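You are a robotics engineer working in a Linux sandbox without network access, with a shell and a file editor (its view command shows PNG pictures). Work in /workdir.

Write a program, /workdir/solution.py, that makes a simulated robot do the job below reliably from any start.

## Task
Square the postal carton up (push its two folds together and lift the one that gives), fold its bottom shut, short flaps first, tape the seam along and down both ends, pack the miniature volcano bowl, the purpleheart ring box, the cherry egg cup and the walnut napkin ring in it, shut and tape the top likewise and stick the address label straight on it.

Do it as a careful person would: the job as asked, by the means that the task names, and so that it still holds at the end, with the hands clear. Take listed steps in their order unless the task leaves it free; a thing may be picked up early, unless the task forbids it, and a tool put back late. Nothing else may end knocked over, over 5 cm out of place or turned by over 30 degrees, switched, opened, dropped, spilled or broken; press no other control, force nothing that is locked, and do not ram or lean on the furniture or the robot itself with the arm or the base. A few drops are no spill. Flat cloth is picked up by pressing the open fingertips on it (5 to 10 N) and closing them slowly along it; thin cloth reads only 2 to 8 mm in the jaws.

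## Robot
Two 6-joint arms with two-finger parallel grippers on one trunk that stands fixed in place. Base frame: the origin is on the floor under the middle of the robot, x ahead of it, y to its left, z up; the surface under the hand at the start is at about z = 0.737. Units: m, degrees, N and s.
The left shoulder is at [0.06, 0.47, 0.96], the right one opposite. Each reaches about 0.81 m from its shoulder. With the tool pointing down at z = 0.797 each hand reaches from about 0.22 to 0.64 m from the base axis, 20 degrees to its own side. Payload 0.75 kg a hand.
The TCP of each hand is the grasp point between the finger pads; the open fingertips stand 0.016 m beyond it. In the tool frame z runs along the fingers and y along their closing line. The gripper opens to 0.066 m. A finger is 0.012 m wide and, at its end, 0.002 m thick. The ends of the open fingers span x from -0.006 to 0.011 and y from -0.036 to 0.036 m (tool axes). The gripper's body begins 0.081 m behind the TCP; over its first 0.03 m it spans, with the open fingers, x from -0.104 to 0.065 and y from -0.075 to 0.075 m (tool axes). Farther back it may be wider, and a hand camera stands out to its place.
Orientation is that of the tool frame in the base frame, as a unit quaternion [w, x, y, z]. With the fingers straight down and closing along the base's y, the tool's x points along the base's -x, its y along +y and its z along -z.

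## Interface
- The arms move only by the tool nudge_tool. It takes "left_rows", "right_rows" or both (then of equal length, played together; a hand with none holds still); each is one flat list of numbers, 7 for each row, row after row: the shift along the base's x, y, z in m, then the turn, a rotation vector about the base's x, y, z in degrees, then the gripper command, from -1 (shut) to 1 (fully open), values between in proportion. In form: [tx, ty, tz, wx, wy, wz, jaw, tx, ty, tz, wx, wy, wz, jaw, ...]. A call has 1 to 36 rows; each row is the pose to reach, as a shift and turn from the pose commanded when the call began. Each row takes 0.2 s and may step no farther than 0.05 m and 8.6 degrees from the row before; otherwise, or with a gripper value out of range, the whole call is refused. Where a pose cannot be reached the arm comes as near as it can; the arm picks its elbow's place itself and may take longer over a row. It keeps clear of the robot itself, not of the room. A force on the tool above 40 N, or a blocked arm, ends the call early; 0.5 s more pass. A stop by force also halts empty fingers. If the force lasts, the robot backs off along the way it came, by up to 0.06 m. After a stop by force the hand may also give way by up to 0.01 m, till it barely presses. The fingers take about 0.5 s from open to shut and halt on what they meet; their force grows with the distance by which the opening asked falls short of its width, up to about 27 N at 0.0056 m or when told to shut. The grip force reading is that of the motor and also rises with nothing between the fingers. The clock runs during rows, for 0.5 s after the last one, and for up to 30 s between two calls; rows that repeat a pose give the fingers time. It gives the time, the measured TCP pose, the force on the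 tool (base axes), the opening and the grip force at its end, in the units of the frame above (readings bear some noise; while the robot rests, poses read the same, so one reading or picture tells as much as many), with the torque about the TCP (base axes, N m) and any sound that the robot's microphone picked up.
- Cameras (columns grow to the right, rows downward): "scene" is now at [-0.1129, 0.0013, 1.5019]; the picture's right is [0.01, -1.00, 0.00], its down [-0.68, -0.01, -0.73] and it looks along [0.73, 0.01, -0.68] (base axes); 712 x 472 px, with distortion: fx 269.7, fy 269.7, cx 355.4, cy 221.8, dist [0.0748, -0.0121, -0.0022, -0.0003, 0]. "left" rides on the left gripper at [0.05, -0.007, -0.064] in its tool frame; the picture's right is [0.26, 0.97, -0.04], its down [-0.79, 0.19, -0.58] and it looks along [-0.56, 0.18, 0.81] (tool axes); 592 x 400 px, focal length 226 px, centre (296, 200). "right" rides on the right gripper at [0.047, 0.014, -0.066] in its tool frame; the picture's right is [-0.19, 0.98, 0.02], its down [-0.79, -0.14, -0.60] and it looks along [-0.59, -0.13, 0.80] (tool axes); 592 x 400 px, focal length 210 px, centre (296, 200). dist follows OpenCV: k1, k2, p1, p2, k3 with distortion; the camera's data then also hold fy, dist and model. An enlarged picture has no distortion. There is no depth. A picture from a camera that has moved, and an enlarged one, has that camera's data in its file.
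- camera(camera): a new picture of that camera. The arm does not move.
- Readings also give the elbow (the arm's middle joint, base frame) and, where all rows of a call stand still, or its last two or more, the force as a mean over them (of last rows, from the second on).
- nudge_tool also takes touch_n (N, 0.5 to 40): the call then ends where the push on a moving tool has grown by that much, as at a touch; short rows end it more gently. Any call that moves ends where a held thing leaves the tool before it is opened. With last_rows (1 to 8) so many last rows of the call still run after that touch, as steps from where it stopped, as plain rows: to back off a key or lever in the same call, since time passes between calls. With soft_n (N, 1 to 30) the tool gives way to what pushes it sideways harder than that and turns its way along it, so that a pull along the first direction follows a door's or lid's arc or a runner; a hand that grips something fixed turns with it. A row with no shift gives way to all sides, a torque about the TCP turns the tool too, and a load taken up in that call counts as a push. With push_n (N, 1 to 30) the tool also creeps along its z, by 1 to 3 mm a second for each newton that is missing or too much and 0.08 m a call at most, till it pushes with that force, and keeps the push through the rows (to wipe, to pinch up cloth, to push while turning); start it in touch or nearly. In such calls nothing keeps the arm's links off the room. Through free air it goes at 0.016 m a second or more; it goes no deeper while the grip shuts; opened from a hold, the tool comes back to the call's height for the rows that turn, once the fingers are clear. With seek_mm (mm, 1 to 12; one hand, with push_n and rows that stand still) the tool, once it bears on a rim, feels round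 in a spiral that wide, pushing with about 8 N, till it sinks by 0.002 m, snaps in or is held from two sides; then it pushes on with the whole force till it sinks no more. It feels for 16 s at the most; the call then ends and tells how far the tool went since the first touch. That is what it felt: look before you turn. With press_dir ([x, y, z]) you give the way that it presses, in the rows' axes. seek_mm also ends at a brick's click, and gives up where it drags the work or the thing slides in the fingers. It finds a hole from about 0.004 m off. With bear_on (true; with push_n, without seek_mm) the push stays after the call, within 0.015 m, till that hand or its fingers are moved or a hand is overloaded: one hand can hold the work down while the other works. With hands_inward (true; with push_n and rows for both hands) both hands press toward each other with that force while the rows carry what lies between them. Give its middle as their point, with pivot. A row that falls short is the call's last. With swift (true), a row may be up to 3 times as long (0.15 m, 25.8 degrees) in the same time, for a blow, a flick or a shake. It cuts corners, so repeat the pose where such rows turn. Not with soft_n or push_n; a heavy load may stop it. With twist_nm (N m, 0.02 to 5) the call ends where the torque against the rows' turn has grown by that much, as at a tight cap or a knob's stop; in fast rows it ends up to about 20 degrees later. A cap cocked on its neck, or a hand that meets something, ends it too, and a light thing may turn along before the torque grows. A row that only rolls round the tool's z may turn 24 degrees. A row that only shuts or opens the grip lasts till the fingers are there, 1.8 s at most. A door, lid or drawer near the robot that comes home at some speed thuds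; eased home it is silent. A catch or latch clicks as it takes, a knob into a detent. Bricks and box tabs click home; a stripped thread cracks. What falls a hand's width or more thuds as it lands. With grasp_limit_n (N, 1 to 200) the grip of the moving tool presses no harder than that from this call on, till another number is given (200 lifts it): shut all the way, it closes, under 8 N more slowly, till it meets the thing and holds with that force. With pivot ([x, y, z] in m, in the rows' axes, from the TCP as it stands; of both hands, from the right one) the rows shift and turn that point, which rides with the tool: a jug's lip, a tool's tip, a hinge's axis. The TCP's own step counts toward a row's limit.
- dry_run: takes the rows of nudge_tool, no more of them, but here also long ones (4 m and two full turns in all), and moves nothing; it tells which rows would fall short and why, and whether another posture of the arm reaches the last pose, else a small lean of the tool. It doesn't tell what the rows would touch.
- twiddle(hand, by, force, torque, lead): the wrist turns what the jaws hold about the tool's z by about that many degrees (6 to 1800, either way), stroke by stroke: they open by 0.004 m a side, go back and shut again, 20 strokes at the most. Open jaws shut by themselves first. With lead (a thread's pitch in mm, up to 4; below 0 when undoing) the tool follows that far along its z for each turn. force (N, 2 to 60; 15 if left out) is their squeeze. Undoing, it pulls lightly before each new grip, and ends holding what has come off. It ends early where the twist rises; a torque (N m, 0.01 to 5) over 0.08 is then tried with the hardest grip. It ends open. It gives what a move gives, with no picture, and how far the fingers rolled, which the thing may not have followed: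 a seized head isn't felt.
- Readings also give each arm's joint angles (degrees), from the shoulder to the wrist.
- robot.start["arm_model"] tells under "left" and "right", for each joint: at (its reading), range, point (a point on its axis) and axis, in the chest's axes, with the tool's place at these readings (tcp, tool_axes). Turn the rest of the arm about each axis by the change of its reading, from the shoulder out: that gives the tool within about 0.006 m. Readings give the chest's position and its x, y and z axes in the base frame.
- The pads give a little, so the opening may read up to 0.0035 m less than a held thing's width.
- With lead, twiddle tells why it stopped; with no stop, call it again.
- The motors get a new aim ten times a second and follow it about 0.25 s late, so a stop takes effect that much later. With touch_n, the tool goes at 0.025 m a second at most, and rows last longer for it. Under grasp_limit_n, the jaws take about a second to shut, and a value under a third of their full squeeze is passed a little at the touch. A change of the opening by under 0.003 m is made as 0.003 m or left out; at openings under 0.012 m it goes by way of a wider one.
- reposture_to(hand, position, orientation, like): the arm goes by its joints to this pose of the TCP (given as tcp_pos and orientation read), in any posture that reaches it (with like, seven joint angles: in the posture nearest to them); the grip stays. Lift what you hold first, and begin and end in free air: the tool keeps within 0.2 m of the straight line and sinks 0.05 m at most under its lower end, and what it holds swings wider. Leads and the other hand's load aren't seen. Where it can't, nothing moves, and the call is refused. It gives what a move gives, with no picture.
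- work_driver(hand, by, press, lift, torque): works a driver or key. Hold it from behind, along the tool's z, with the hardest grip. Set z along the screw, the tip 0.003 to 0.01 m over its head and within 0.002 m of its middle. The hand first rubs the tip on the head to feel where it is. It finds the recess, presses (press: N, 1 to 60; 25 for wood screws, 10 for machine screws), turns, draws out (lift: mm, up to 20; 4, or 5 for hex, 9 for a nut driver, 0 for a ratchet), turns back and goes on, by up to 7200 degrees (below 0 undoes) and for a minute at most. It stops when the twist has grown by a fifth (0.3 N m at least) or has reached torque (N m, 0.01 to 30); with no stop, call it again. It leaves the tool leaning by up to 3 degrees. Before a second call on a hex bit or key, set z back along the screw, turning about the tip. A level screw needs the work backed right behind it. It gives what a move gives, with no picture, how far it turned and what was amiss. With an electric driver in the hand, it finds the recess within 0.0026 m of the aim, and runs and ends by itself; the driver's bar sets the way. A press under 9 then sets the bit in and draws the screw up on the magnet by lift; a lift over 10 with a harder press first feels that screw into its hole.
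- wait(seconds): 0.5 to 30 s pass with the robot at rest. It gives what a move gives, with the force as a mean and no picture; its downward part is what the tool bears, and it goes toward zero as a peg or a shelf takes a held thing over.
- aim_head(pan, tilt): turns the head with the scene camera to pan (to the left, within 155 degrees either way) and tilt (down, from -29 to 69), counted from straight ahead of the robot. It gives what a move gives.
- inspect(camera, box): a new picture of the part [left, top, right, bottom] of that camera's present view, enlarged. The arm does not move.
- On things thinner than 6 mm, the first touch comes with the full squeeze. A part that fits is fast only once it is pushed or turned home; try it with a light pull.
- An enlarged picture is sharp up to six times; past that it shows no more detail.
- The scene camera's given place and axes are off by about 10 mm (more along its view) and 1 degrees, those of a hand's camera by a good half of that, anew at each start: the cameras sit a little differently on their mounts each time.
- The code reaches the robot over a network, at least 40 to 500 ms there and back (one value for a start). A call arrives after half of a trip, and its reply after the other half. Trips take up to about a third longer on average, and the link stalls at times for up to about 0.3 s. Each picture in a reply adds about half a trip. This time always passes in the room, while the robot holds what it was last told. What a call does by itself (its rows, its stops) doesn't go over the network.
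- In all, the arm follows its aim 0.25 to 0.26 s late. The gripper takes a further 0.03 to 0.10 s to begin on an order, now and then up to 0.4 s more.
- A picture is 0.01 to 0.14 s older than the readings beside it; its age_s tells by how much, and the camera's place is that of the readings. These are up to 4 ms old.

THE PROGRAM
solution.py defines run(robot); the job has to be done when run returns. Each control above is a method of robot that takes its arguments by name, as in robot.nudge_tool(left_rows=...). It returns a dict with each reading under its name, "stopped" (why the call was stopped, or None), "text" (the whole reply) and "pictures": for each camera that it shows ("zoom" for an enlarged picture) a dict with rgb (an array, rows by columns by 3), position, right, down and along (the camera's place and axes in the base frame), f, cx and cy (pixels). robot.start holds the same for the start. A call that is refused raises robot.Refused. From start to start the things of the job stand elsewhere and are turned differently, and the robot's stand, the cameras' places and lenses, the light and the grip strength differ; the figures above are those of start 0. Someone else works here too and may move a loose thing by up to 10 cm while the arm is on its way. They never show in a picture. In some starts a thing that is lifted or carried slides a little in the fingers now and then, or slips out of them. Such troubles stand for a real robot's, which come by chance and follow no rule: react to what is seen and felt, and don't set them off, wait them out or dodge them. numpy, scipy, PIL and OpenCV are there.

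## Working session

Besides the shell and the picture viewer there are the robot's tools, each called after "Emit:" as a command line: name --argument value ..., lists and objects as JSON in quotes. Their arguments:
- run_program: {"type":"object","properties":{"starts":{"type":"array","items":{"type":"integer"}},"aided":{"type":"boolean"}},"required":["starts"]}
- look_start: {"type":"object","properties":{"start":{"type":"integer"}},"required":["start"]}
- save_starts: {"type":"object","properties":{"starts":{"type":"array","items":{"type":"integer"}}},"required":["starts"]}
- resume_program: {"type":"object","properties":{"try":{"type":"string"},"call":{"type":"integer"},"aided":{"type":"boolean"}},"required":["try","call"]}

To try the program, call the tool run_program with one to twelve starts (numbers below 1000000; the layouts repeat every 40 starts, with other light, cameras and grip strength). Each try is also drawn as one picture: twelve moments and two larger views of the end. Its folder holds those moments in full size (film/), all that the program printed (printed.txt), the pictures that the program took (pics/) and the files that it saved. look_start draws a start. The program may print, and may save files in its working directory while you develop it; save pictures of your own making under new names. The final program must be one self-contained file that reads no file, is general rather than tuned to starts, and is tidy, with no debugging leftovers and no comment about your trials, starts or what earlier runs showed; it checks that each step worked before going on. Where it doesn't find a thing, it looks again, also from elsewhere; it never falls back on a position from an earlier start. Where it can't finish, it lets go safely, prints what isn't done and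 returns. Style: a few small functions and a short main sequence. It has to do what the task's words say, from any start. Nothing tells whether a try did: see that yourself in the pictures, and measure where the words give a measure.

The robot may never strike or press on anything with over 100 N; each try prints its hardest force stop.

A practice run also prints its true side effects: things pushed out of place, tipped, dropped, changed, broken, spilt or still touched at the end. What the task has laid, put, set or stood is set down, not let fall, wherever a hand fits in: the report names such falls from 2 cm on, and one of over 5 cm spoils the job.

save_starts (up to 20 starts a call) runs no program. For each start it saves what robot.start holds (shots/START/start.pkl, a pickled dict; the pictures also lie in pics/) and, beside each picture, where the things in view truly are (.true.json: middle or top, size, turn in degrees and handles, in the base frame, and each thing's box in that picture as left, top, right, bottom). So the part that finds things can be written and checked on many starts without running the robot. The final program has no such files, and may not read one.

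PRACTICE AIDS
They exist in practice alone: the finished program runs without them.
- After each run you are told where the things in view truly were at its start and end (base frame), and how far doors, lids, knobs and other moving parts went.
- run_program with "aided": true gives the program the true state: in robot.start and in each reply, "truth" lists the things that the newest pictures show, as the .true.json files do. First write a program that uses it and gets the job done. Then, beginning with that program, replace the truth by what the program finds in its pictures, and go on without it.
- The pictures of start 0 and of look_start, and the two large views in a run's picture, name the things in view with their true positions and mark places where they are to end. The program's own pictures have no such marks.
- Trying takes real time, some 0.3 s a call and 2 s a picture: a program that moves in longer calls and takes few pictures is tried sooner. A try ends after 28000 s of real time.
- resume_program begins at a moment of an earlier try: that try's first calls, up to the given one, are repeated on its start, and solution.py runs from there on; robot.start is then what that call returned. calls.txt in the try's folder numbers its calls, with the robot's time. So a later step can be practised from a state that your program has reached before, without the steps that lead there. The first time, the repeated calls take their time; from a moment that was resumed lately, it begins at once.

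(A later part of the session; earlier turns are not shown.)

```bash
cd /workdir/dev && ls && cat core.py plan.py
```

```text
all.sh
blk.py
core.py
core_old.py
dev0.py
e1.py
e2.py
e3.py
e4.py
e5.py
fl.py
gun0.py
ident.py
last.sh
layouts.py
lead.py
long0.py
mk.sh
mk4.sh
mock.py
mont.py
motion0.py
off.py
plan.py
rc.py
res.py
st.py
steps.py
steps_old.py
tools.py
true.py
from collections import namedtuple
from itertools import product, takewhile

import cv2
import numpy as np
from numpy.linalg import norm
from scipy.spatial.transform import Rotation as Rot

X, Y, Z = np.eye(3)
SIDE = {"left": 1.0, "right": -1.0}


class Failed(Exception):
    """A step of the job could not be done."""


def unit(v):
    v = np.asarray(v, float)
    return v / norm(v)


def turn(axis, degrees):
    return Rot.from_rotvec(unit(axis) * np.radians(degrees)).as_matrix()


def rotvec(R):
    return np.degrees(Rot.from_matrix(R).as_rotvec())


def tool_axes(along, camera_side):
    """Tool orientation with the fingers along one vector and the camera toward the other."""
    z = unit(along)
    x = unit(camera_side - z * (z @ camera_side))
    return np.column_stack([x, np.cross(z, x), z])


DOWN = tool_axes(-Z, -X)
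UPPER, FORE, HAND, KINK = 0.306, 0.300, 0.200, 11.3


def joints(side, p, R, near=None):
    """Joint angles that put the TCP at this pose, or None if it is out of reach."""
    w = p - HAND * R[:, 2] - np.array([0.06, 0.47 * SIDE[side], 0.96])
    r, d = np.hypot(w[0], w[1]), norm(w)
    if d > UPPER + FORE - 1e-3:
        return None
    yaw = np.degrees(np.arctan2(w[1], w[0]))
    bend = np.degrees(np.arccos((d * d - UPPER ** 2 - FORE ** 2) / (2 * UPPER * FORE)))
    lean = np.degrees(np.arctan2(r, w[2]) - np.arccos((d * d + UPPER ** 2 - FORE ** 2) / (2 * UPPER * d)))
    F = turn(Z, yaw) @ turn(Y, lean + bend - 90)
    M = F.T @ R @ np.array([[0, 0, -1], [0, 1, 0], [1, 0, 0.]])
    a, b, c = Rot.from_matrix(M).as_euler("XYX", degrees=True)
    s = -SIDE[side]
    both = [np.array([s * yaw, lean - KINK, 0, bend + KINK, s * a, b, s * c])
            for a, b, c in ((a, b, c), (a % 360 - 180, -b, c % 360 - 180))]
    return both[0] if near is None else min(both, key=lambda q: np.abs(q - near).sum())


def tool_pose(side, q):
    """Pose of the TCP at these joint angles."""
    s = -SIDE[side]
    upper = turn(Z, s * q[0]) @ turn(Y, q[1] + KINK)
    fore = upper @ turn(Y, q[3] - KINK - 90)
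    R = fore @ Rot.from_euler("XYX", [s * q[4], q[5], s * q[6]], degrees=True).as_matrix() @ np.array([[0, 0, 1], [0, 1, 0], [-1, 0, 0.]])
    return np.array([0.06, 0.47 * SIDE[side], 0.96]) + UPPER * upper[:, 2] + FORE * fore[:, 0] + HAND * R[:, 2], R


LOW = np.array([-175, -104, -999, 2, -175, -105, -175.])
HIGH = np.array([175, 70, 999, 178, 175, 126, 175.])
STIFFNESS = np.array([72, 210, 1, 210, 65, 100, 7.])
SAG = np.array([0, 2.2, 0, 2.0, 4.0, 2.0, 0])
FRICTION = np.array([0.25, 0.03, 0, 0.38, 0.2, 0.1, 0.35])
LOAD_FRICTION = np.array([0, 1.15, 0, 0.3, 0.5, 0.3, 0])
OPEN, SHUT, NO_PUSH = 1.0, -1.0, np.zeros(3)
Pose = namedtuple("Pose", "p R jaw push", defaults=(None, None, None, NO_PUSH))


def tip_at(point, R, jaw=None, push=NO_PUSH):
    """The pose that puts the fingertips at a point, pushing with a force."""
    return Pose(point - 0.016 * R[:, 2], R, jaw, push)


def margin(q):
    """Degrees left to the nearest joint limit."""
    return -99.0 if q is None else float(min((q - LOW).min(), (HIGH - q).min()))


def blend(R0, R1, t):
    return Rot.from_rotvec(np.radians(rotvec(R1 @ R0.T)) * t).as_matrix() @ R0


def strides(a, b, step, swing):
    """How many rows it takes from one pose to another."""
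    return max(1, int(np.ceil(max(norm(b.p - a.p) / step, norm(rotvec(b.R @ a.R.T)) / swing, norm(b.push - a.push) / 3))))


def between(a, b, count):
    return [Pose(a.p + (b.p - a.p) * t, blend(a.R, b.R, t), b.jaw, a.push + (b.push - a.push) * t)
            for t in np.arange(1, count + 1) / count]


class Arm:
    """One arm: its readings, the pose wanted of it, and the pose commanded to get there."""

    def __init__(self, side, reading):
        self.side, self.trim = side, np.zeros((2, 7))
        self.read(reading)
        self.rest(OPEN)

    def read(self, reply):
        s = self.side
        if s + "_tcp_pos" in reply:
            self.p = np.array(reply[s + "_tcp_pos"], float)
            self.R = Rot.from_quat(np.roll(reply[s + "_orientation"], -1)).as_matrix()
            self.tip = self.p + 0.016 * self.R[:, 2]
            self.force = np.array(reply[s + "_contact_force"], float)
            self.gap = reply[s + "_finger_gap"]
            self.q = np.array(reply[s + "_joint angles"], float)

    def command(self, pose):
        """The pose to command next so that the soft, sticky joints come to rest at the wanted one."""
        q = joints(self.side, pose.p, pose.R, self.last)
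        if q is None:
            return pose
        moved = [tool_pose(self.side, q + 0.01 * e) for e in np.eye(7)]
        tip, mass = (np.degrees([p - pose.p + d * (R - pose.R)[:, 2] for p, R in moved]) / 0.01 for d in (0.016, -0.11))
        strain = np.degrees(tip @ pose.push / STIFFNESS)
        self.way, self.last = np.clip(self.way + (q + 0.2 * strain - self.last) / 0.15, -1, 1), q + 0.2 * strain
        q = q + strain + SAG * mass[:, 2] + (FRICTION + LOAD_FRICTION * np.abs(mass[:, 2])) * self.way
        return Pose(*tool_pose(self.side, np.clip(q + (self.trim * self.shares()).sum(0), LOW + 0.3, HIGH - 0.3)), pose.jaw)

    def shares(self):
        return np.array([1 + self.way, 1 - self.way]) / 2

    def rest(self, jaw):
        """Aim at the pose that the arm is in."""
        self.goal, self.way, self.last = Pose(self.p, self.R, jaw), np.zeros(7), joints(self.side, self.p, self.R, self.q)
        self.last = self.q if self.last is None else self.last
        self.sent = self.command(self.goal)

    def learn(self):
        """After a move in free air, what is missing corrects later moves, mostly those the same way."""
        wanted, got = (joints(self.side, a.p, a.R, self.q) for a in (self.goal, self))
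        if wanted is not None and got is not None and abs(got[5]) > 12:
            self.trim = np.clip(self.trim + np.clip(wanted - got, -1, 1) * (0.25 + 0.5 * self.shares()), -2.5, 2.5)


class Rig:
    """The robot with its two arms."""

    def __init__(self, robot):
        self.robot = robot
        self.left, self.right = Arm("left", robot.start), Arm("right", robot.start)

    def call(self, name, **arguments):
        reply = getattr(self.robot, name)(**arguments)
        self.left.read(reply)
        self.right.read(reply)
        return reply

    def move(self, left=None, right=None, step=0.03, swing=7.0, hold=0, free=False, **options):
        """Straight lines through poses, both hands in step."""
        plan = {arm: w if isinstance(w, list) else [w] for arm, w in ((self.left, left), (self.right, right)) if w}
        rows = {arm: [arm.goal] for arm in plan}
        for i in range(max(map(len, plan.values()))):
            aim = {arm: Pose(*(old if new is None else new for new, old in zip(w[min(i, len(w) - 1)], rows[arm][-1])))
                   for arm, w in plan.items()}
            count = max(strides(rows[arm][-1], aim[arm], step, swing) for arm in plan)
            for arm in plan:
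                rows[arm] += between(rows[arm][-1], aim[arm], count)
        self.play({arm: r[1:] + r[-1:] * hold for arm, r in rows.items()}, free, options)

    def swing(self, left=None, right=None, wrist=1, step=0.04):
        """Through free air joint by joint, ending with the wrist bent down (1) or up (-1)."""
        ends, count = {}, 1
        for arm, pose in ((self.left, left), (self.right, right)):
            if pose:
                q = joints(arm.side, pose.p, pose.R, 999.0 * wrist * np.eye(7)[5])
                if margin(q) < 0:
                    raise Failed(f"a place is out of the {arm.side} arm's reach")
                ends[arm] = q, arm.goal.jaw if pose.jaw is None else pose.jaw
                path = [Pose(*tool_pose(arm.side, a)) for a in np.linspace(arm.q, q, 9)]
                count = max(count, *(strides(a, b, step / 8, 7.5 / 8) for a, b in zip(path, path[1:])))
        self.play({arm: [Pose(*tool_pose(arm.side, a), jaw) for a in np.linspace(arm.q, q, count + 1)[1:]]
                   for arm, (q, jaw) in ends.items()}, True, {})

    def play(self, poses, free, options):
        rows = {arm: [(arm.goal, arm.sent)] for arm in poses}
        commands = {arm: [arm.command(pose) for pose in poses[arm]] for arm in poses}
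        for i in range(len(next(iter(poses.values())))):
            count = max(strides(rows[arm][-1][1], commands[arm][i], 0.049, 8.4) for arm in poses)
            for arm in poses:
                rows[arm] += [(poses[arm][i], c) for c in between(rows[arm][-1][1], commands[arm][i], count)]
        rows = {arm: r[1:] for arm, r in rows.items()}
        while all(rows.values()):
            count = min(len(list(takewhile(lambda row: norm(rotvec(row[1].R @ arm.sent.R.T)) < 140, r[:36])))
                        for arm, r in rows.items())
            reply = self.call("nudge_tool", **options, **{
                arm.side + "_rows": [float(v) for _, c in r[:count] for v in (*(c.p - arm.sent.p), *rotvec(c.R @ arm.sent.R.T), c.jaw)]
                for arm, r in rows.items()})
            for arm, r in rows.items():
                arm.goal, arm.sent = r[count - 1]
                rows[arm] = r[count:]
            if reply["stopped"] or "out of reach" in reply["text"]:
                for arm in rows:
                    self.stay(arm)
                raise Failed("a move was cut short")
        for arm in rows if free else ():
            arm.learn()

    def stay(self, arm):
        """After a move that was cut short, aim at the pose that the arm has got to."""
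        arm.rest(arm.goal.jaw)
        c = arm.sent
        try:
            self.call("reposture_to", hand=arm.side, position=c.p.tolist(), like=arm.q.tolist(),
                      orientation=np.roll(Rot.from_matrix(c.R).as_quat(), 1).tolist())
        except self.robot.Refused as e:
            print('  !! refused', e)
            arm.sent = arm.goal


Solid = namedtuple("Solid", "centre along half round top")
PLATFORM = Solid(np.zeros(3), X, (0.165, 0.7), 0.0, 0.835)
FINGER = np.array([(x * s, y, z, r) for s in (1, -1) for x, y, z, r in (
    (4, 1, 14, 2), (7, 4, 0, 4.5), (9, 7, -15, 7.5), (11, 12, -35, 12), (13, 12, -58, 13))]) / 1000
BODY = np.array([(0, y, z, 18) for y in range(-60, 61, 30) for z in (-89, -118)] + [
    (0, 0, -150, 35), (0, 0, -195, 38), (-42, 0, -125, 18), (-88, 0, -120, 26), (52, 0, -78, 12)]) / 1000


def heading(degrees):
    return turn(Z, degrees) @ X


def axes(along):
    """Level axes: along, to its left, and up."""
    return np.column_stack([along, np.cross(Z, along), Z])


def balls(pose):
    """The hand as a set of balls: their centres and radii."""
    finger = FINGER + [0, (pose.jaw + 1) * 0.0165, 0, 0]
    both = np.vstack([finger, finger * [1, -1, 1, 1], BODY])
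    return pose.p + both[:, :3] @ pose.R.T, both[:, 3]


def distance(points, solid):
    """How far points are from an upright block with rounded corners."""
    d = np.abs((points - solid.centre) @ axes(solid.along))[..., :2] - solid.half
    side = norm(np.maximum(d, 0), axis=-1) + np.minimum(d.max(-1), 0) - solid.round
    over = points[..., 2] - solid.top
    return np.hypot(np.maximum(side, 0), np.maximum(over, 0)) + np.minimum(np.maximum(side, over), 0)


def clearance(pose, solids):
    centres, radii = balls(pose)
    return min((distance(centres, solid) - radii).min() for solid in [PLATFORM, *solids])


def ease(arm, poses, solids=()):
    """Above 0 if the arm reaches these poses and touches nothing; 1 with room to spare."""
    worst = 1.0
    for pose in poses:
        q = joints(arm.side, pose.p, pose.R)
        if margin(q) < 0:
            return -9.0
        worst = min(worst, margin(q) / 10, (q[5] - 15) / 12, (165 - abs(q[4])) / 15, clearance(pose, solids) / 0.015)
    return worst


def shifted(pose, by):
    return pose._replace(p=pose.p + by)


def moved(pose, R, about, to):
    """A pose that rides on a thing which turns about a point and takes that point to another."""
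    return pose._replace(p=to + R @ (pose.p - about), R=R @ pose.R, push=R @ pose.push)


def finger_at(point, R, side, push=NO_PUSH, gap=0.066):
    """The pose that puts the tip of one open finger, that toward a side, at a point."""
    return tip_at(point - gap / 2 * R[:, 1] * np.sign(R[:, 1] @ side), R, gap / 0.033 - 1, push)


def gap(a, b):
    """The level gap from the outline of one block to another block."""
    edge = np.linspace(-1, 1, 13)
    outline = np.array([(*p, 0) for t in edge for s in (-1, 1) for p in ((t, s), (s, t))]) * [*a.half, 0]
    return distance(a.centre + outline @ axes(a.along).T, b._replace(top=9)).min() - a.round
```

```bash
cd /workdir/dev && cat steps.py true.py e4.py
```

```text
LONG, SHORT, WALL, FLAP, BOARD = 0.21, 0.15, 0.101, 0.075, 0.004
BENCH, SEAM = np.array([0.40, -0.125, 0]), -20
Carton = namedtuple("Carton", "centre axes angle")


def both(g, pairs, **options):
    g.move(*map(list, zip(*pairs)), **options)


def bearing(v):
    return np.degrees(np.arctan2(v[1], v[0]))


def slope(u, degrees):
    """The direction that rises from a level one by so many degrees."""
    return np.cos(np.radians(degrees)) * u + np.sin(np.radians(degrees)) * Z


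def grips(item):
    """Poses in which the open fingers stand on either side of an item, each with its lean."""
    yaws = range(0, 360, 15) if item.half[0] == 0 else (-15, 0, 15, 165, 180, 195)
    point = item.centre + max(0.007, (item.top - item.centre[2]) * 0.35) * Z
    return [(tip_at(point, turn(Z, bearing(item.along) + yaw) @ turn(Y, lean) @ DOWN, OPEN), abs(lean))
            for yaw in yaws for lean in range(-45, 46, 15)]


def above(pose, height=0.08):
    return shifted(pose, height * Z)._replace(push=NO_PUSH)


def pick(g, arm, grip):
    g.swing(**{arm.side: above(grip)})
    g.move(**{arm.side: above(grip, 0.04)}, free=True)
    g.move(**{arm.side: [grip, grip._replace(jaw=SHUT)]}, step=0.012, hold=3, grasp_limit_n=15)
    held = arm.gap > 0.025
    g.move(**{arm.side: above(grip)._replace(jaw=SHUT if held else OPEN)}, step=0.015)
    return held and arm.gap > 0.025


def put(g, arm, pose):
    g.move(**{arm.side: above(pose, 0.025)._replace(jaw=SHUT)}, step=0.02, free=True)
    g.move(**{arm.side: [pose._replace(jaw=SHUT), pose]}, step=0.008, hold=3, grasp_limit_n=200)
    g.move(**{arm.side: above(pose)}, step=0.015)


def set_aside(g, item, spots, solids):
    """With the left hand, take an item to the nearest good one of these spots on the table."""
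    def score(pose):
        return min(ease(g.left, [pose, above(pose)], solids), 0.7)
    grip, _ = max(grips(item), key=lambda c: score(c[0]) - c[1] / 150)
    place = max((moved(grip, turn(Z, yaw), item.centre, spot) for spot in spots for yaw in range(-90, 91, 30)),
                key=lambda pose: score(pose) - norm(pose.p - grip.p) - norm(pose.R - grip.R) / 30)
    print('aside', item.centre, place.p, score(grip), score(place))
    if pick(g, g.left, grip):
        g.swing(above(place)._replace(jaw=SHUT))
        put(g, g.left, place)


def lying(fold, yaw, angle=2):
    """The carton lying on its front wall, with its left fold at a point of the table."""
    u = heading(yaw)
    return Carton(fold + (LONG * u + SHORT * slope(u, angle)) / 2 + BOARD * Z, axes(u), angle)


def end_wall(carton):
    """From the front wall to the back wall along an end wall."""
    return carton.axes @ slope(X, carton.angle) * SHORT


def diagonal(carton):
    """From the left fold to the right one."""
    return LONG * carton.axes[:, 0] + end_wall(carton)


def footprint(flat):
    return Solid(flat.centre, flat.axes[:, 0], ((LONG + SHORT) / 2, WALL / 2 + FLAP), 0.0, flat.centre[2] + 0.007)


def slide_way(flat, to, count=6):
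    """The flat carton on its way to another place; it shifts early and turns late."""
    return [Carton(flat.centre + t * (2 - t) * (to.centre - flat.centre), blend(flat.axes, to.axes, t * t), flat.angle)
            for t in np.linspace(0, 1, count)]


def on_top(flat, left, force=0.0, up=0.0):
    """Fingertips on top of the flat carton, toward its two folds."""
    top, u = flat.centre + (0.007 + up) * Z, flat.axes[:, 0]
    return (tip_at(top - 0.14 * u, tool_axes(left, -Z), -0.4, -force * Z),
            tip_at(top + 0.06 * u, tool_axes(-Z, heading(-150)), -0.4, -force * Z))


def feel_down(g, arm):
    """Lower a hand bit by bit until it bears on something; gives how far it went."""
    before, start = arm.force[2], arm.goal.p[2]
    while arm.force[2] < max(before, 0) + 5 and arm.goal.p[2] > start - 0.02:
        g.move(**{arm.side: shifted(arm.goal, -0.0025 * Z)})
    return start - arm.goal.p[2]


def slide(g, flat, to):
    """Press on the flat carton with both hands and slide it to another place."""
    way = slide_way(flat, to, 9)
    left = max((slope(heading(yaw), -pitch) for pitch in (75, 60, 45) for yaw in (-100, -85, -30, -15)),
               key=lambda left: ease(g.left, [on_top(t, left)[0] for t in way]))
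    g.swing(*on_top(flat, left, up=0.08))
    both(g, [on_top(flat, left, up=0.02)], free=True)
    both(g, [on_top(t, left, 5, -0.003) for t in way], step=0.008)
    both(g, [on_top(to, left), on_top(to, left, up=0.08)])


def on_folds(carton, angle, force=0.0, out=0.0, up=(0, 0), tilt=11):
    """The corner of one left finger in the left fold, the flanks of the right fingers on the right fold.

    That finger stands on the table, so its tilt sets its corner to the crease's height. From square on,
    the right hand bears down so that the table alone holds the carton."""
    u, v, _ = carton.axes.T
    left = carton.centre - diagonal(carton) / 2 - BOARD * Z
    right = left + LONG * u + SHORT * slope(u, angle)
    t = np.interp(angle, (15, 70), (0, 1))
    R = turn(Z, 55 * max(0, 1 - 1.7 * t)) @ turn(v, (tilt - 44) * t * t - tilt) @ turn(u, -32 * (1 - t * t)) @ tool_axes(-Z, -u)
    return (finger_at(left - (0.008 + out) * u + (0.002 + 0.003 * t + up[0]) * Z, R, v, force * (0.5 - 0.4 * t) * u),
            tip_at(right + (0.008 + 0.012 * t + out) * u + (up[1] - 0.004 - 0.004 * t) * Z, turn(v, -26 * t) @ tool_axes(-Z, u), 0.3,
                   -force * slope(u, np.interp(angle, (0, 80, 92, 110), (0, 32, 72, 85)))))


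def strength(point):
    """How hard the right arm can push sideways at a point before it counts as blocked."""
    return min(27, 0.052 * STIFFNESS[0] / norm(point[:2] - (0.06, -0.47)) ** 2)


def square_up(g, carton, tilt, over):
    """Push the folds together and lift the right one, which gives, so far over that the walls spring back to square."""
    def go(*steps):
        both(g, [on_folds(carton, max(angle, carton.angle), force, out, up, tilt) for angle, force, out in steps], step=0.008, swing=5)

    def go_right(*steps):
        g.move(right=[on_folds(carton, angle, force, 0, up)[1] for angle, force in steps], step=0.006)
    g.swing(*on_folds(carton, carton.angle, 0, 0.008, (0.08, 0.08), tilt))
    both(g, [on_folds(carton, carton.angle, 0, 0.008, (z, z), tilt) for z in (0.02, 0.008)], free=True)
    up = 0.008 - feel_down(g, g.left), 0
    if carton.angle < 4:
        feel_down(g, g.right)
        up = up[0], g.right.p[2] + 0.003 - on_folds(carton, carton.angle)[1].p[2]
    go((0, 0, 0.008), (0, 8, 0))
    span = norm(g.left.tip - g.right.tip)
    for force in (13, 18, 21, 23, 25, 27) if carton.angle < 4 else (14,):
        go((8, force, 0))
        if norm(g.right.sent.p - g.right.p) > 0.053 or norm(g.right.force) > 23:
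            break
    print('up', up, 'most', force, 'span', span); tell(g, ('left wall',))
    go((12, force - 2, 0), (17, 18, 0), (24, 13, 0), (40, 7, 0))
    print('span', norm(g.left.tip - g.right.tip)); tell(g, ('left wall',))
    if norm(g.left.tip - g.right.tip) > span + 0.012:
        go((20, 6, 0), (0, 4, 0), (0, 0, 0.005))
        raise Failed("the carton did not open")
    go((55, 5, 0), (70, 4, 0), (80, 4, 0), (92, 10, 0))
    errs(g); look(g)
    g.move([above(shifted(g.left.goal, -0.01 * carton.axes[:, 0]), 0.06), above(shifted(g.left.goal, -0.15 * carton.axes[:, 0]), 0.16)])
    errs(g); look(g)
    go_right(*((angle, 9) for angle in np.linspace(100, over, 5)))
    g.call("wait", seconds=10); errs(g); look(g)
    go_right((125, 5), (110, 3), (100, 0))
    g.move(right=above(shifted(g.right.goal, 0.04 * carton.axes[:, 0])), step=0.015)


def squaring_place(g, flat, fixed, items):
    """The place for squaring that the hands reach well and that asks for the least moving about."""
    def score(to):
        hands = [on_folds(to, 2, out=0.008), on_folds(to, 45), on_folds(to, 90), (on_folds(to, 90)[0], on_folds(to, 142)[1])]
        room = min(ease(arm, poses, fixed) for arm, poses in zip((g.left, g.right), zip(*hands)))
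        if room < 0:
            return room - 9
        gaps = [min(gap(footprint(t), solid) for solid in [PLATFORM, *fixed]) for t in slide_way(flat, to)]
        return (min(room, 0.6) + 50 * min(0, min(gaps) - min(gaps[0], 0.015), *(leaning_room(to, solid) for solid in fixed))
                + strength(hands[0][1].p) / 20 - 0.15 * sum(hinders(item, flat, to) for item in items) - 0.1 * (to is not flat)
                - norm(to.centre - flat.centre) - norm(to.axes - flat.axes) / 5)
    return max([flat] + [Carton(np.array([x, y, flat.centre[2]]), axes(heading(yaw)), flat.angle)
                         for x in np.arange(0.36, 0.45, 0.02) for y in np.arange(-0.26, -0.05, 0.02)
                         for yaw in (bearing(flat.axes[:, 0]), -90, -75, -60)], key=score)


def leaning_room(flat, solid):
    """How far a block is from the left wall when that leans out past square."""
    reach = min(0.125, 1.35 * (solid.top - flat.centre[2] + 0.012))
    return gap(solid, footprint(flat._replace(centre=flat.centre - reach * flat.axes[:, 0]))) - 0.008


def hinders(item, flat, to):
    """Whether an item stands in the way of sliding the carton to a place and squaring it there."""
    return (min(clearance(on_folds(to, angle, out=0.015)[0], [item]) for angle in (2, 45, 90)) < 0.008 or leaning_room(to, item) < 0
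            or to is not flat and min(gap(item, footprint(t)) for t in slide_way(flat, to)[1:]) < 0.008)


def bench_place(table, fixed):
    """Where the carton stands for folding, taping and packing."""
    places = [Solid(BENCH + [x, y, table], heading(SEAM), (LONG / 2 + BOARD, SHORT / 2 + BOARD), 0.0, table + WALL + FLAP)
              for x in (0, -0.01, -0.02) for y in np.arange(-0.04, 0.05, 0.01)]
    return max(places, key=lambda place: 2 * min(0.035, *(gap(place, solid) for solid in fixed)) - norm((place.centre - BENCH)[:2]))


def on_end(foot, yaw, angle=90):
    """The carton standing on its top flaps."""
    return Carton(foot + (FLAP + WALL / 2) * Z, axes(heading(yaw)) @ turn(X, -90), angle)


def stand(g, carton, to):
    """Take the open carton by a long bottom flap and stand it at another place."""
    u, v, w = carton.axes.T
    hinge = carton.centre + (end_wall(carton) + BOARD * w) / 2 - (WALL / 2 + BOARD) * v

    def way(bend, yaw):
        grip = tip_at(hinge - 0.038 * v, turn(w, yaw) @ tool_axes(v, u), SHUT)
        bent, edge = moved(grip, turn(u, -bend), hinge, hinge), hinge - FLAP * v
        around = moved(grip, turn(u, -bend), edge, edge + min(bend, 25) * 0.0006 * w)._replace(jaw=OPEN)
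        return [shifted(around, -0.06 * around.R[:, 2]), around, bent, moved(grip, to.axes @ carton.axes.T, carton.centre, to.centre)]
    bend, yaw = max(product(range(0, 41, 5), (-20, 0, 20, 40)), key=lambda c: min(ease(g.right, way(*c)), 0.8) - c[0] / 200 - c[1] / 1000)
    near, around, bent, last = way(bend, yaw)
    print('stand', bend, yaw, ease(g.right, way(bend, yaw)))
    g.swing(right=above(near, 0.05))
    g.move(right=near, free=True)
    g.move(right=around, step=0.015)
    errs(g); look(g)
    g.move(right=bent, step=0.015, hold=1)
    errs(g); look(g)
    hanging = moved(last, turn(Z, bearing(u) - bearing(to.axes[:, 0])), last.p, [*(bent.p + last.p)[:2] / 2, last.p[2] + 0.07])
    g.move(right=[above(bent, 0.04), hanging, above(last, 0.07), above(last, 0.015)], step=0.02, free=True)
    errs(g); look(g)
    g.move(right=[last, last._replace(jaw=0)], step=0.008, hold=2)
    g.move(right=above(g.right.goal))


def on_flap(hinge, inward, angle, radius, force):
    """A point on the outside of a flap that is folded in by an angle, and the push that folds it on."""
    along, push = slope(inward, 90 - angle), slope(inward, -angle)
    return hinge + radius * along - BOARD * push, force * push


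def on_short_flaps(rim, seam, angle, radius, force=0.0, gap=0.066):
    """One finger of each hand on a short flap; the other comes down outside the end wall."""
    poses = []
    for s in (1, -1):
        side = s * np.cross(Z, seam)
        point, push = on_flap(rim - s * LONG / 2 * seam - 0.012 * side, s * seam, angle, radius, force)
        poses.append(finger_at(point, tool_axes(slope(-side, -64), side), s * seam, push, gap))
    return poses


def fold_short_flaps(g, rim, seam):
    """Fold both short flaps in so far that they spring back to level."""
    def go(*steps, **options):
        both(g, [on_short_flaps(rim, seam, *step) for step in steps], **options)
    g.swing(*on_short_flaps(rim, seam, -15, 0.1))
    go((-25, 0.06), free=True)
    go((0, 0.055, 1), (20, 0.052, 4), (45, 0.05, 4), (70, 0.048, 4), (95, 0.046, 4), step=0.007); errs(g); look(g, ('flap', 'postal'))
    go((125, 0.044, 4, 0.055), (140, 0.043, 2, 0.04), (153, 0.042, 0, 0.026), step=0.007, hold=2)
    g.call("wait", seconds=10); errs(g); look(g, ('flap', 'postal')); print(g.left.gap, g.right.gap)
    go((125, 0.044, 0), (90, 0.046), (15, 0.085), step=0.015)


def on_long_flaps(rim, seam, angle, radius, force=0.0):
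    """The shut fingers of each hand on a long flap, leaning away from each other along the seam."""
    poses = []
    for s, lean in ((1, 0.3), (-1, 0)):
        inward = -s * np.cross(Z, seam)
        point, push = on_flap(rim - SHORT / 2 * inward + BOARD * Z, inward, angle, radius, force)
        poses.append(tip_at(point, tool_axes(0.8 * inward - Z, -X), SHUT, push))
    return poses
ITEMS=('miniature volcano bowl','purpleheart ring box','cherry egg cup','walnut napkin ring')
def solids_of(truth,T):
    out={}
    for n,t in truth.items():
        if 'size' not in t or 'centre' not in t or 'postal' in n or n in('duster',): continue
        c=V(*t['centre'][:2],T); a=heading(t.get('yaw',0)); top=t['foot_top_z'][1]; M=axes(a); s=t['size']
        if 'gun' in n:
            out['handle']=Solid(c+M@V(-.089,-.017,0),a,(.064,.011),0,T+.044); out['roll']=Solid(c+M@V(.038,.009,0),a,(0,0),.053,top); out['roller']=Solid(c+M@V(.12,-.04,0),a,(.02,.01),.012,top)
        elif any(k in n for k in('ring','cup')): out[n]=Solid(c,a,(0,0),s[0]/2,top)
        elif 'bowl' in n: out[n]=Solid(c,a,((s[0]-s[1])/2,0),s[1]/2,top)
        else: out[n]=Solid(c,a,(s[0]/2,s[1]/2 if 'leaflet' not in n else .03),0,top)
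    return out
def split(g):
    S=solids_of(g.truth,g.T); return [s for n,s in S.items() if n not in ITEMS],{n:S[n] for n in ITEMS}
def survey(g):
    g.call('aim_head', pan=-10, tilt=52)
    g.swing(Pose(V(.5,.25,1.0),DOWN),Pose(V(.5,-.5,1.0),DOWN))
    g.swing(Pose(V(.3,.3,1.0),DOWN),Pose(V(.3,-.62,1.0),DOWN))
    g.swing(Pose(V(.4,.1,1.0),DOWN),Pose(V(.4,-.3,1.0),DOWN))
    g.T=g.truth['postal carton']['foot_top_z'][0]
    print('missing',[k for k in (*ITEMS,'tape gun','label feeder','address label','screw rack') if k not in g.truth])
    pickle.dump(g.truth,open('truth.pkl','wb'))
def errs(g): print('     ',[(fmt((a.p-a.goal.p)*1000))+' F '+fmt(a.force) for a in (g.left,g.right)])
def look(g,keys=('postal','left wall')): snap(g,V(.42,-.15,.85),.19,keys)
def mock(g): return type(g.robot).__name__=='Mock'
def see(g,expect=None):
    look(g)
    if mock(g) and expect: return expect
    t=g.truth['postal carton']; w=max((g.truth[k] for k in('left wall','right wall','back wall') if k in g.truth),key=lambda w:w['n'],default=dict(now=2,name=''))
    a=180-w['now'] if 'back' in w['name'] else w['now']; M=axes(heading(t['yaw']))
    if expect and abs(expect.axes[2,1])>.5: M=M@turn(X,90*expect.axes[2,1])
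    r=Carton(V(*t['centre'])+M[:,2]*BOARD/2,M,a); r=r._replace(centre=r.centre+end_wall(r)/2)
    if expect: print('   off',fmt((r.centre-expect.centre)*1000),fmt(rotvec(r.axes@expect.axes.T)),r.angle); assert r.angle<30 or abs(r.centre[2]-expect.centre[2])<.03
    return r
def park(g): g.swing(Pose(V(.3,.3,1.05),DOWN),Pose(V(.36,-.36,1.08),DOWN))
def run(robot):
    try: main(Rig(robot))
    except Exception: print(traceback.format_exc()[-200:])
def stage_a(g):
    g.verbose=False; survey(g); fixed,items=split(g); c=see(g)
    to=squaring_place(g,c,fixed,items.values()); g.bench=bench=bench_place(g.T,fixed); print('place',to.centre,fmt((to.centre-c.centre)*1000),fmt([bearing(c.axes[:,0]),bearing(to.axes[:,0])]),bench.centre)
    bad=lambda i: hinders(i,c,to) or gap(i,bench)<.03
    for n,item in items.items():
        if bad(item):
            others=fixed+[s for k,s in items.items() if k!=n]
            spots=[p for p in (V(x,y,g.T) for x in np.arange(.3,.51,.02) for y in np.arange(0,.31,.02)) if min(distance(p,s._replace(top=9)) for s in others+[footprint(c)])>.045 and not bad(item._replace(centre=p,round=.035))]
            set_aside(g,item,spots,others+[footprint(c)]); g.swing(Pose(V(.3,.3,1.0),DOWN),Pose(V(.4,-.3,.95),DOWN)); zoom(g,V(.4,.12,.75),.12); items[n]=split(g)[1][n]
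    if to is not c: slide(g,c,to); c=see(g,to)
    square_up(g,c,11,142); c=see(g,lying(c.centre-diagonal(c)/2-BOARD*Z,bearing(c.axes[:,0]),90))
    assert c.angle>75
    park(g); to=on_end(bench.centre,SEAM-180,c.angle); stand(g,c,to); g.c=c=see(g,to)
def main(g):
    stage_a(g); c=g.c
    fold_short_flaps(g,c.centre+(WALL/2-.003)*Z,-c.axes[:,0]); look(g,('flap','postal','left wall'))
```

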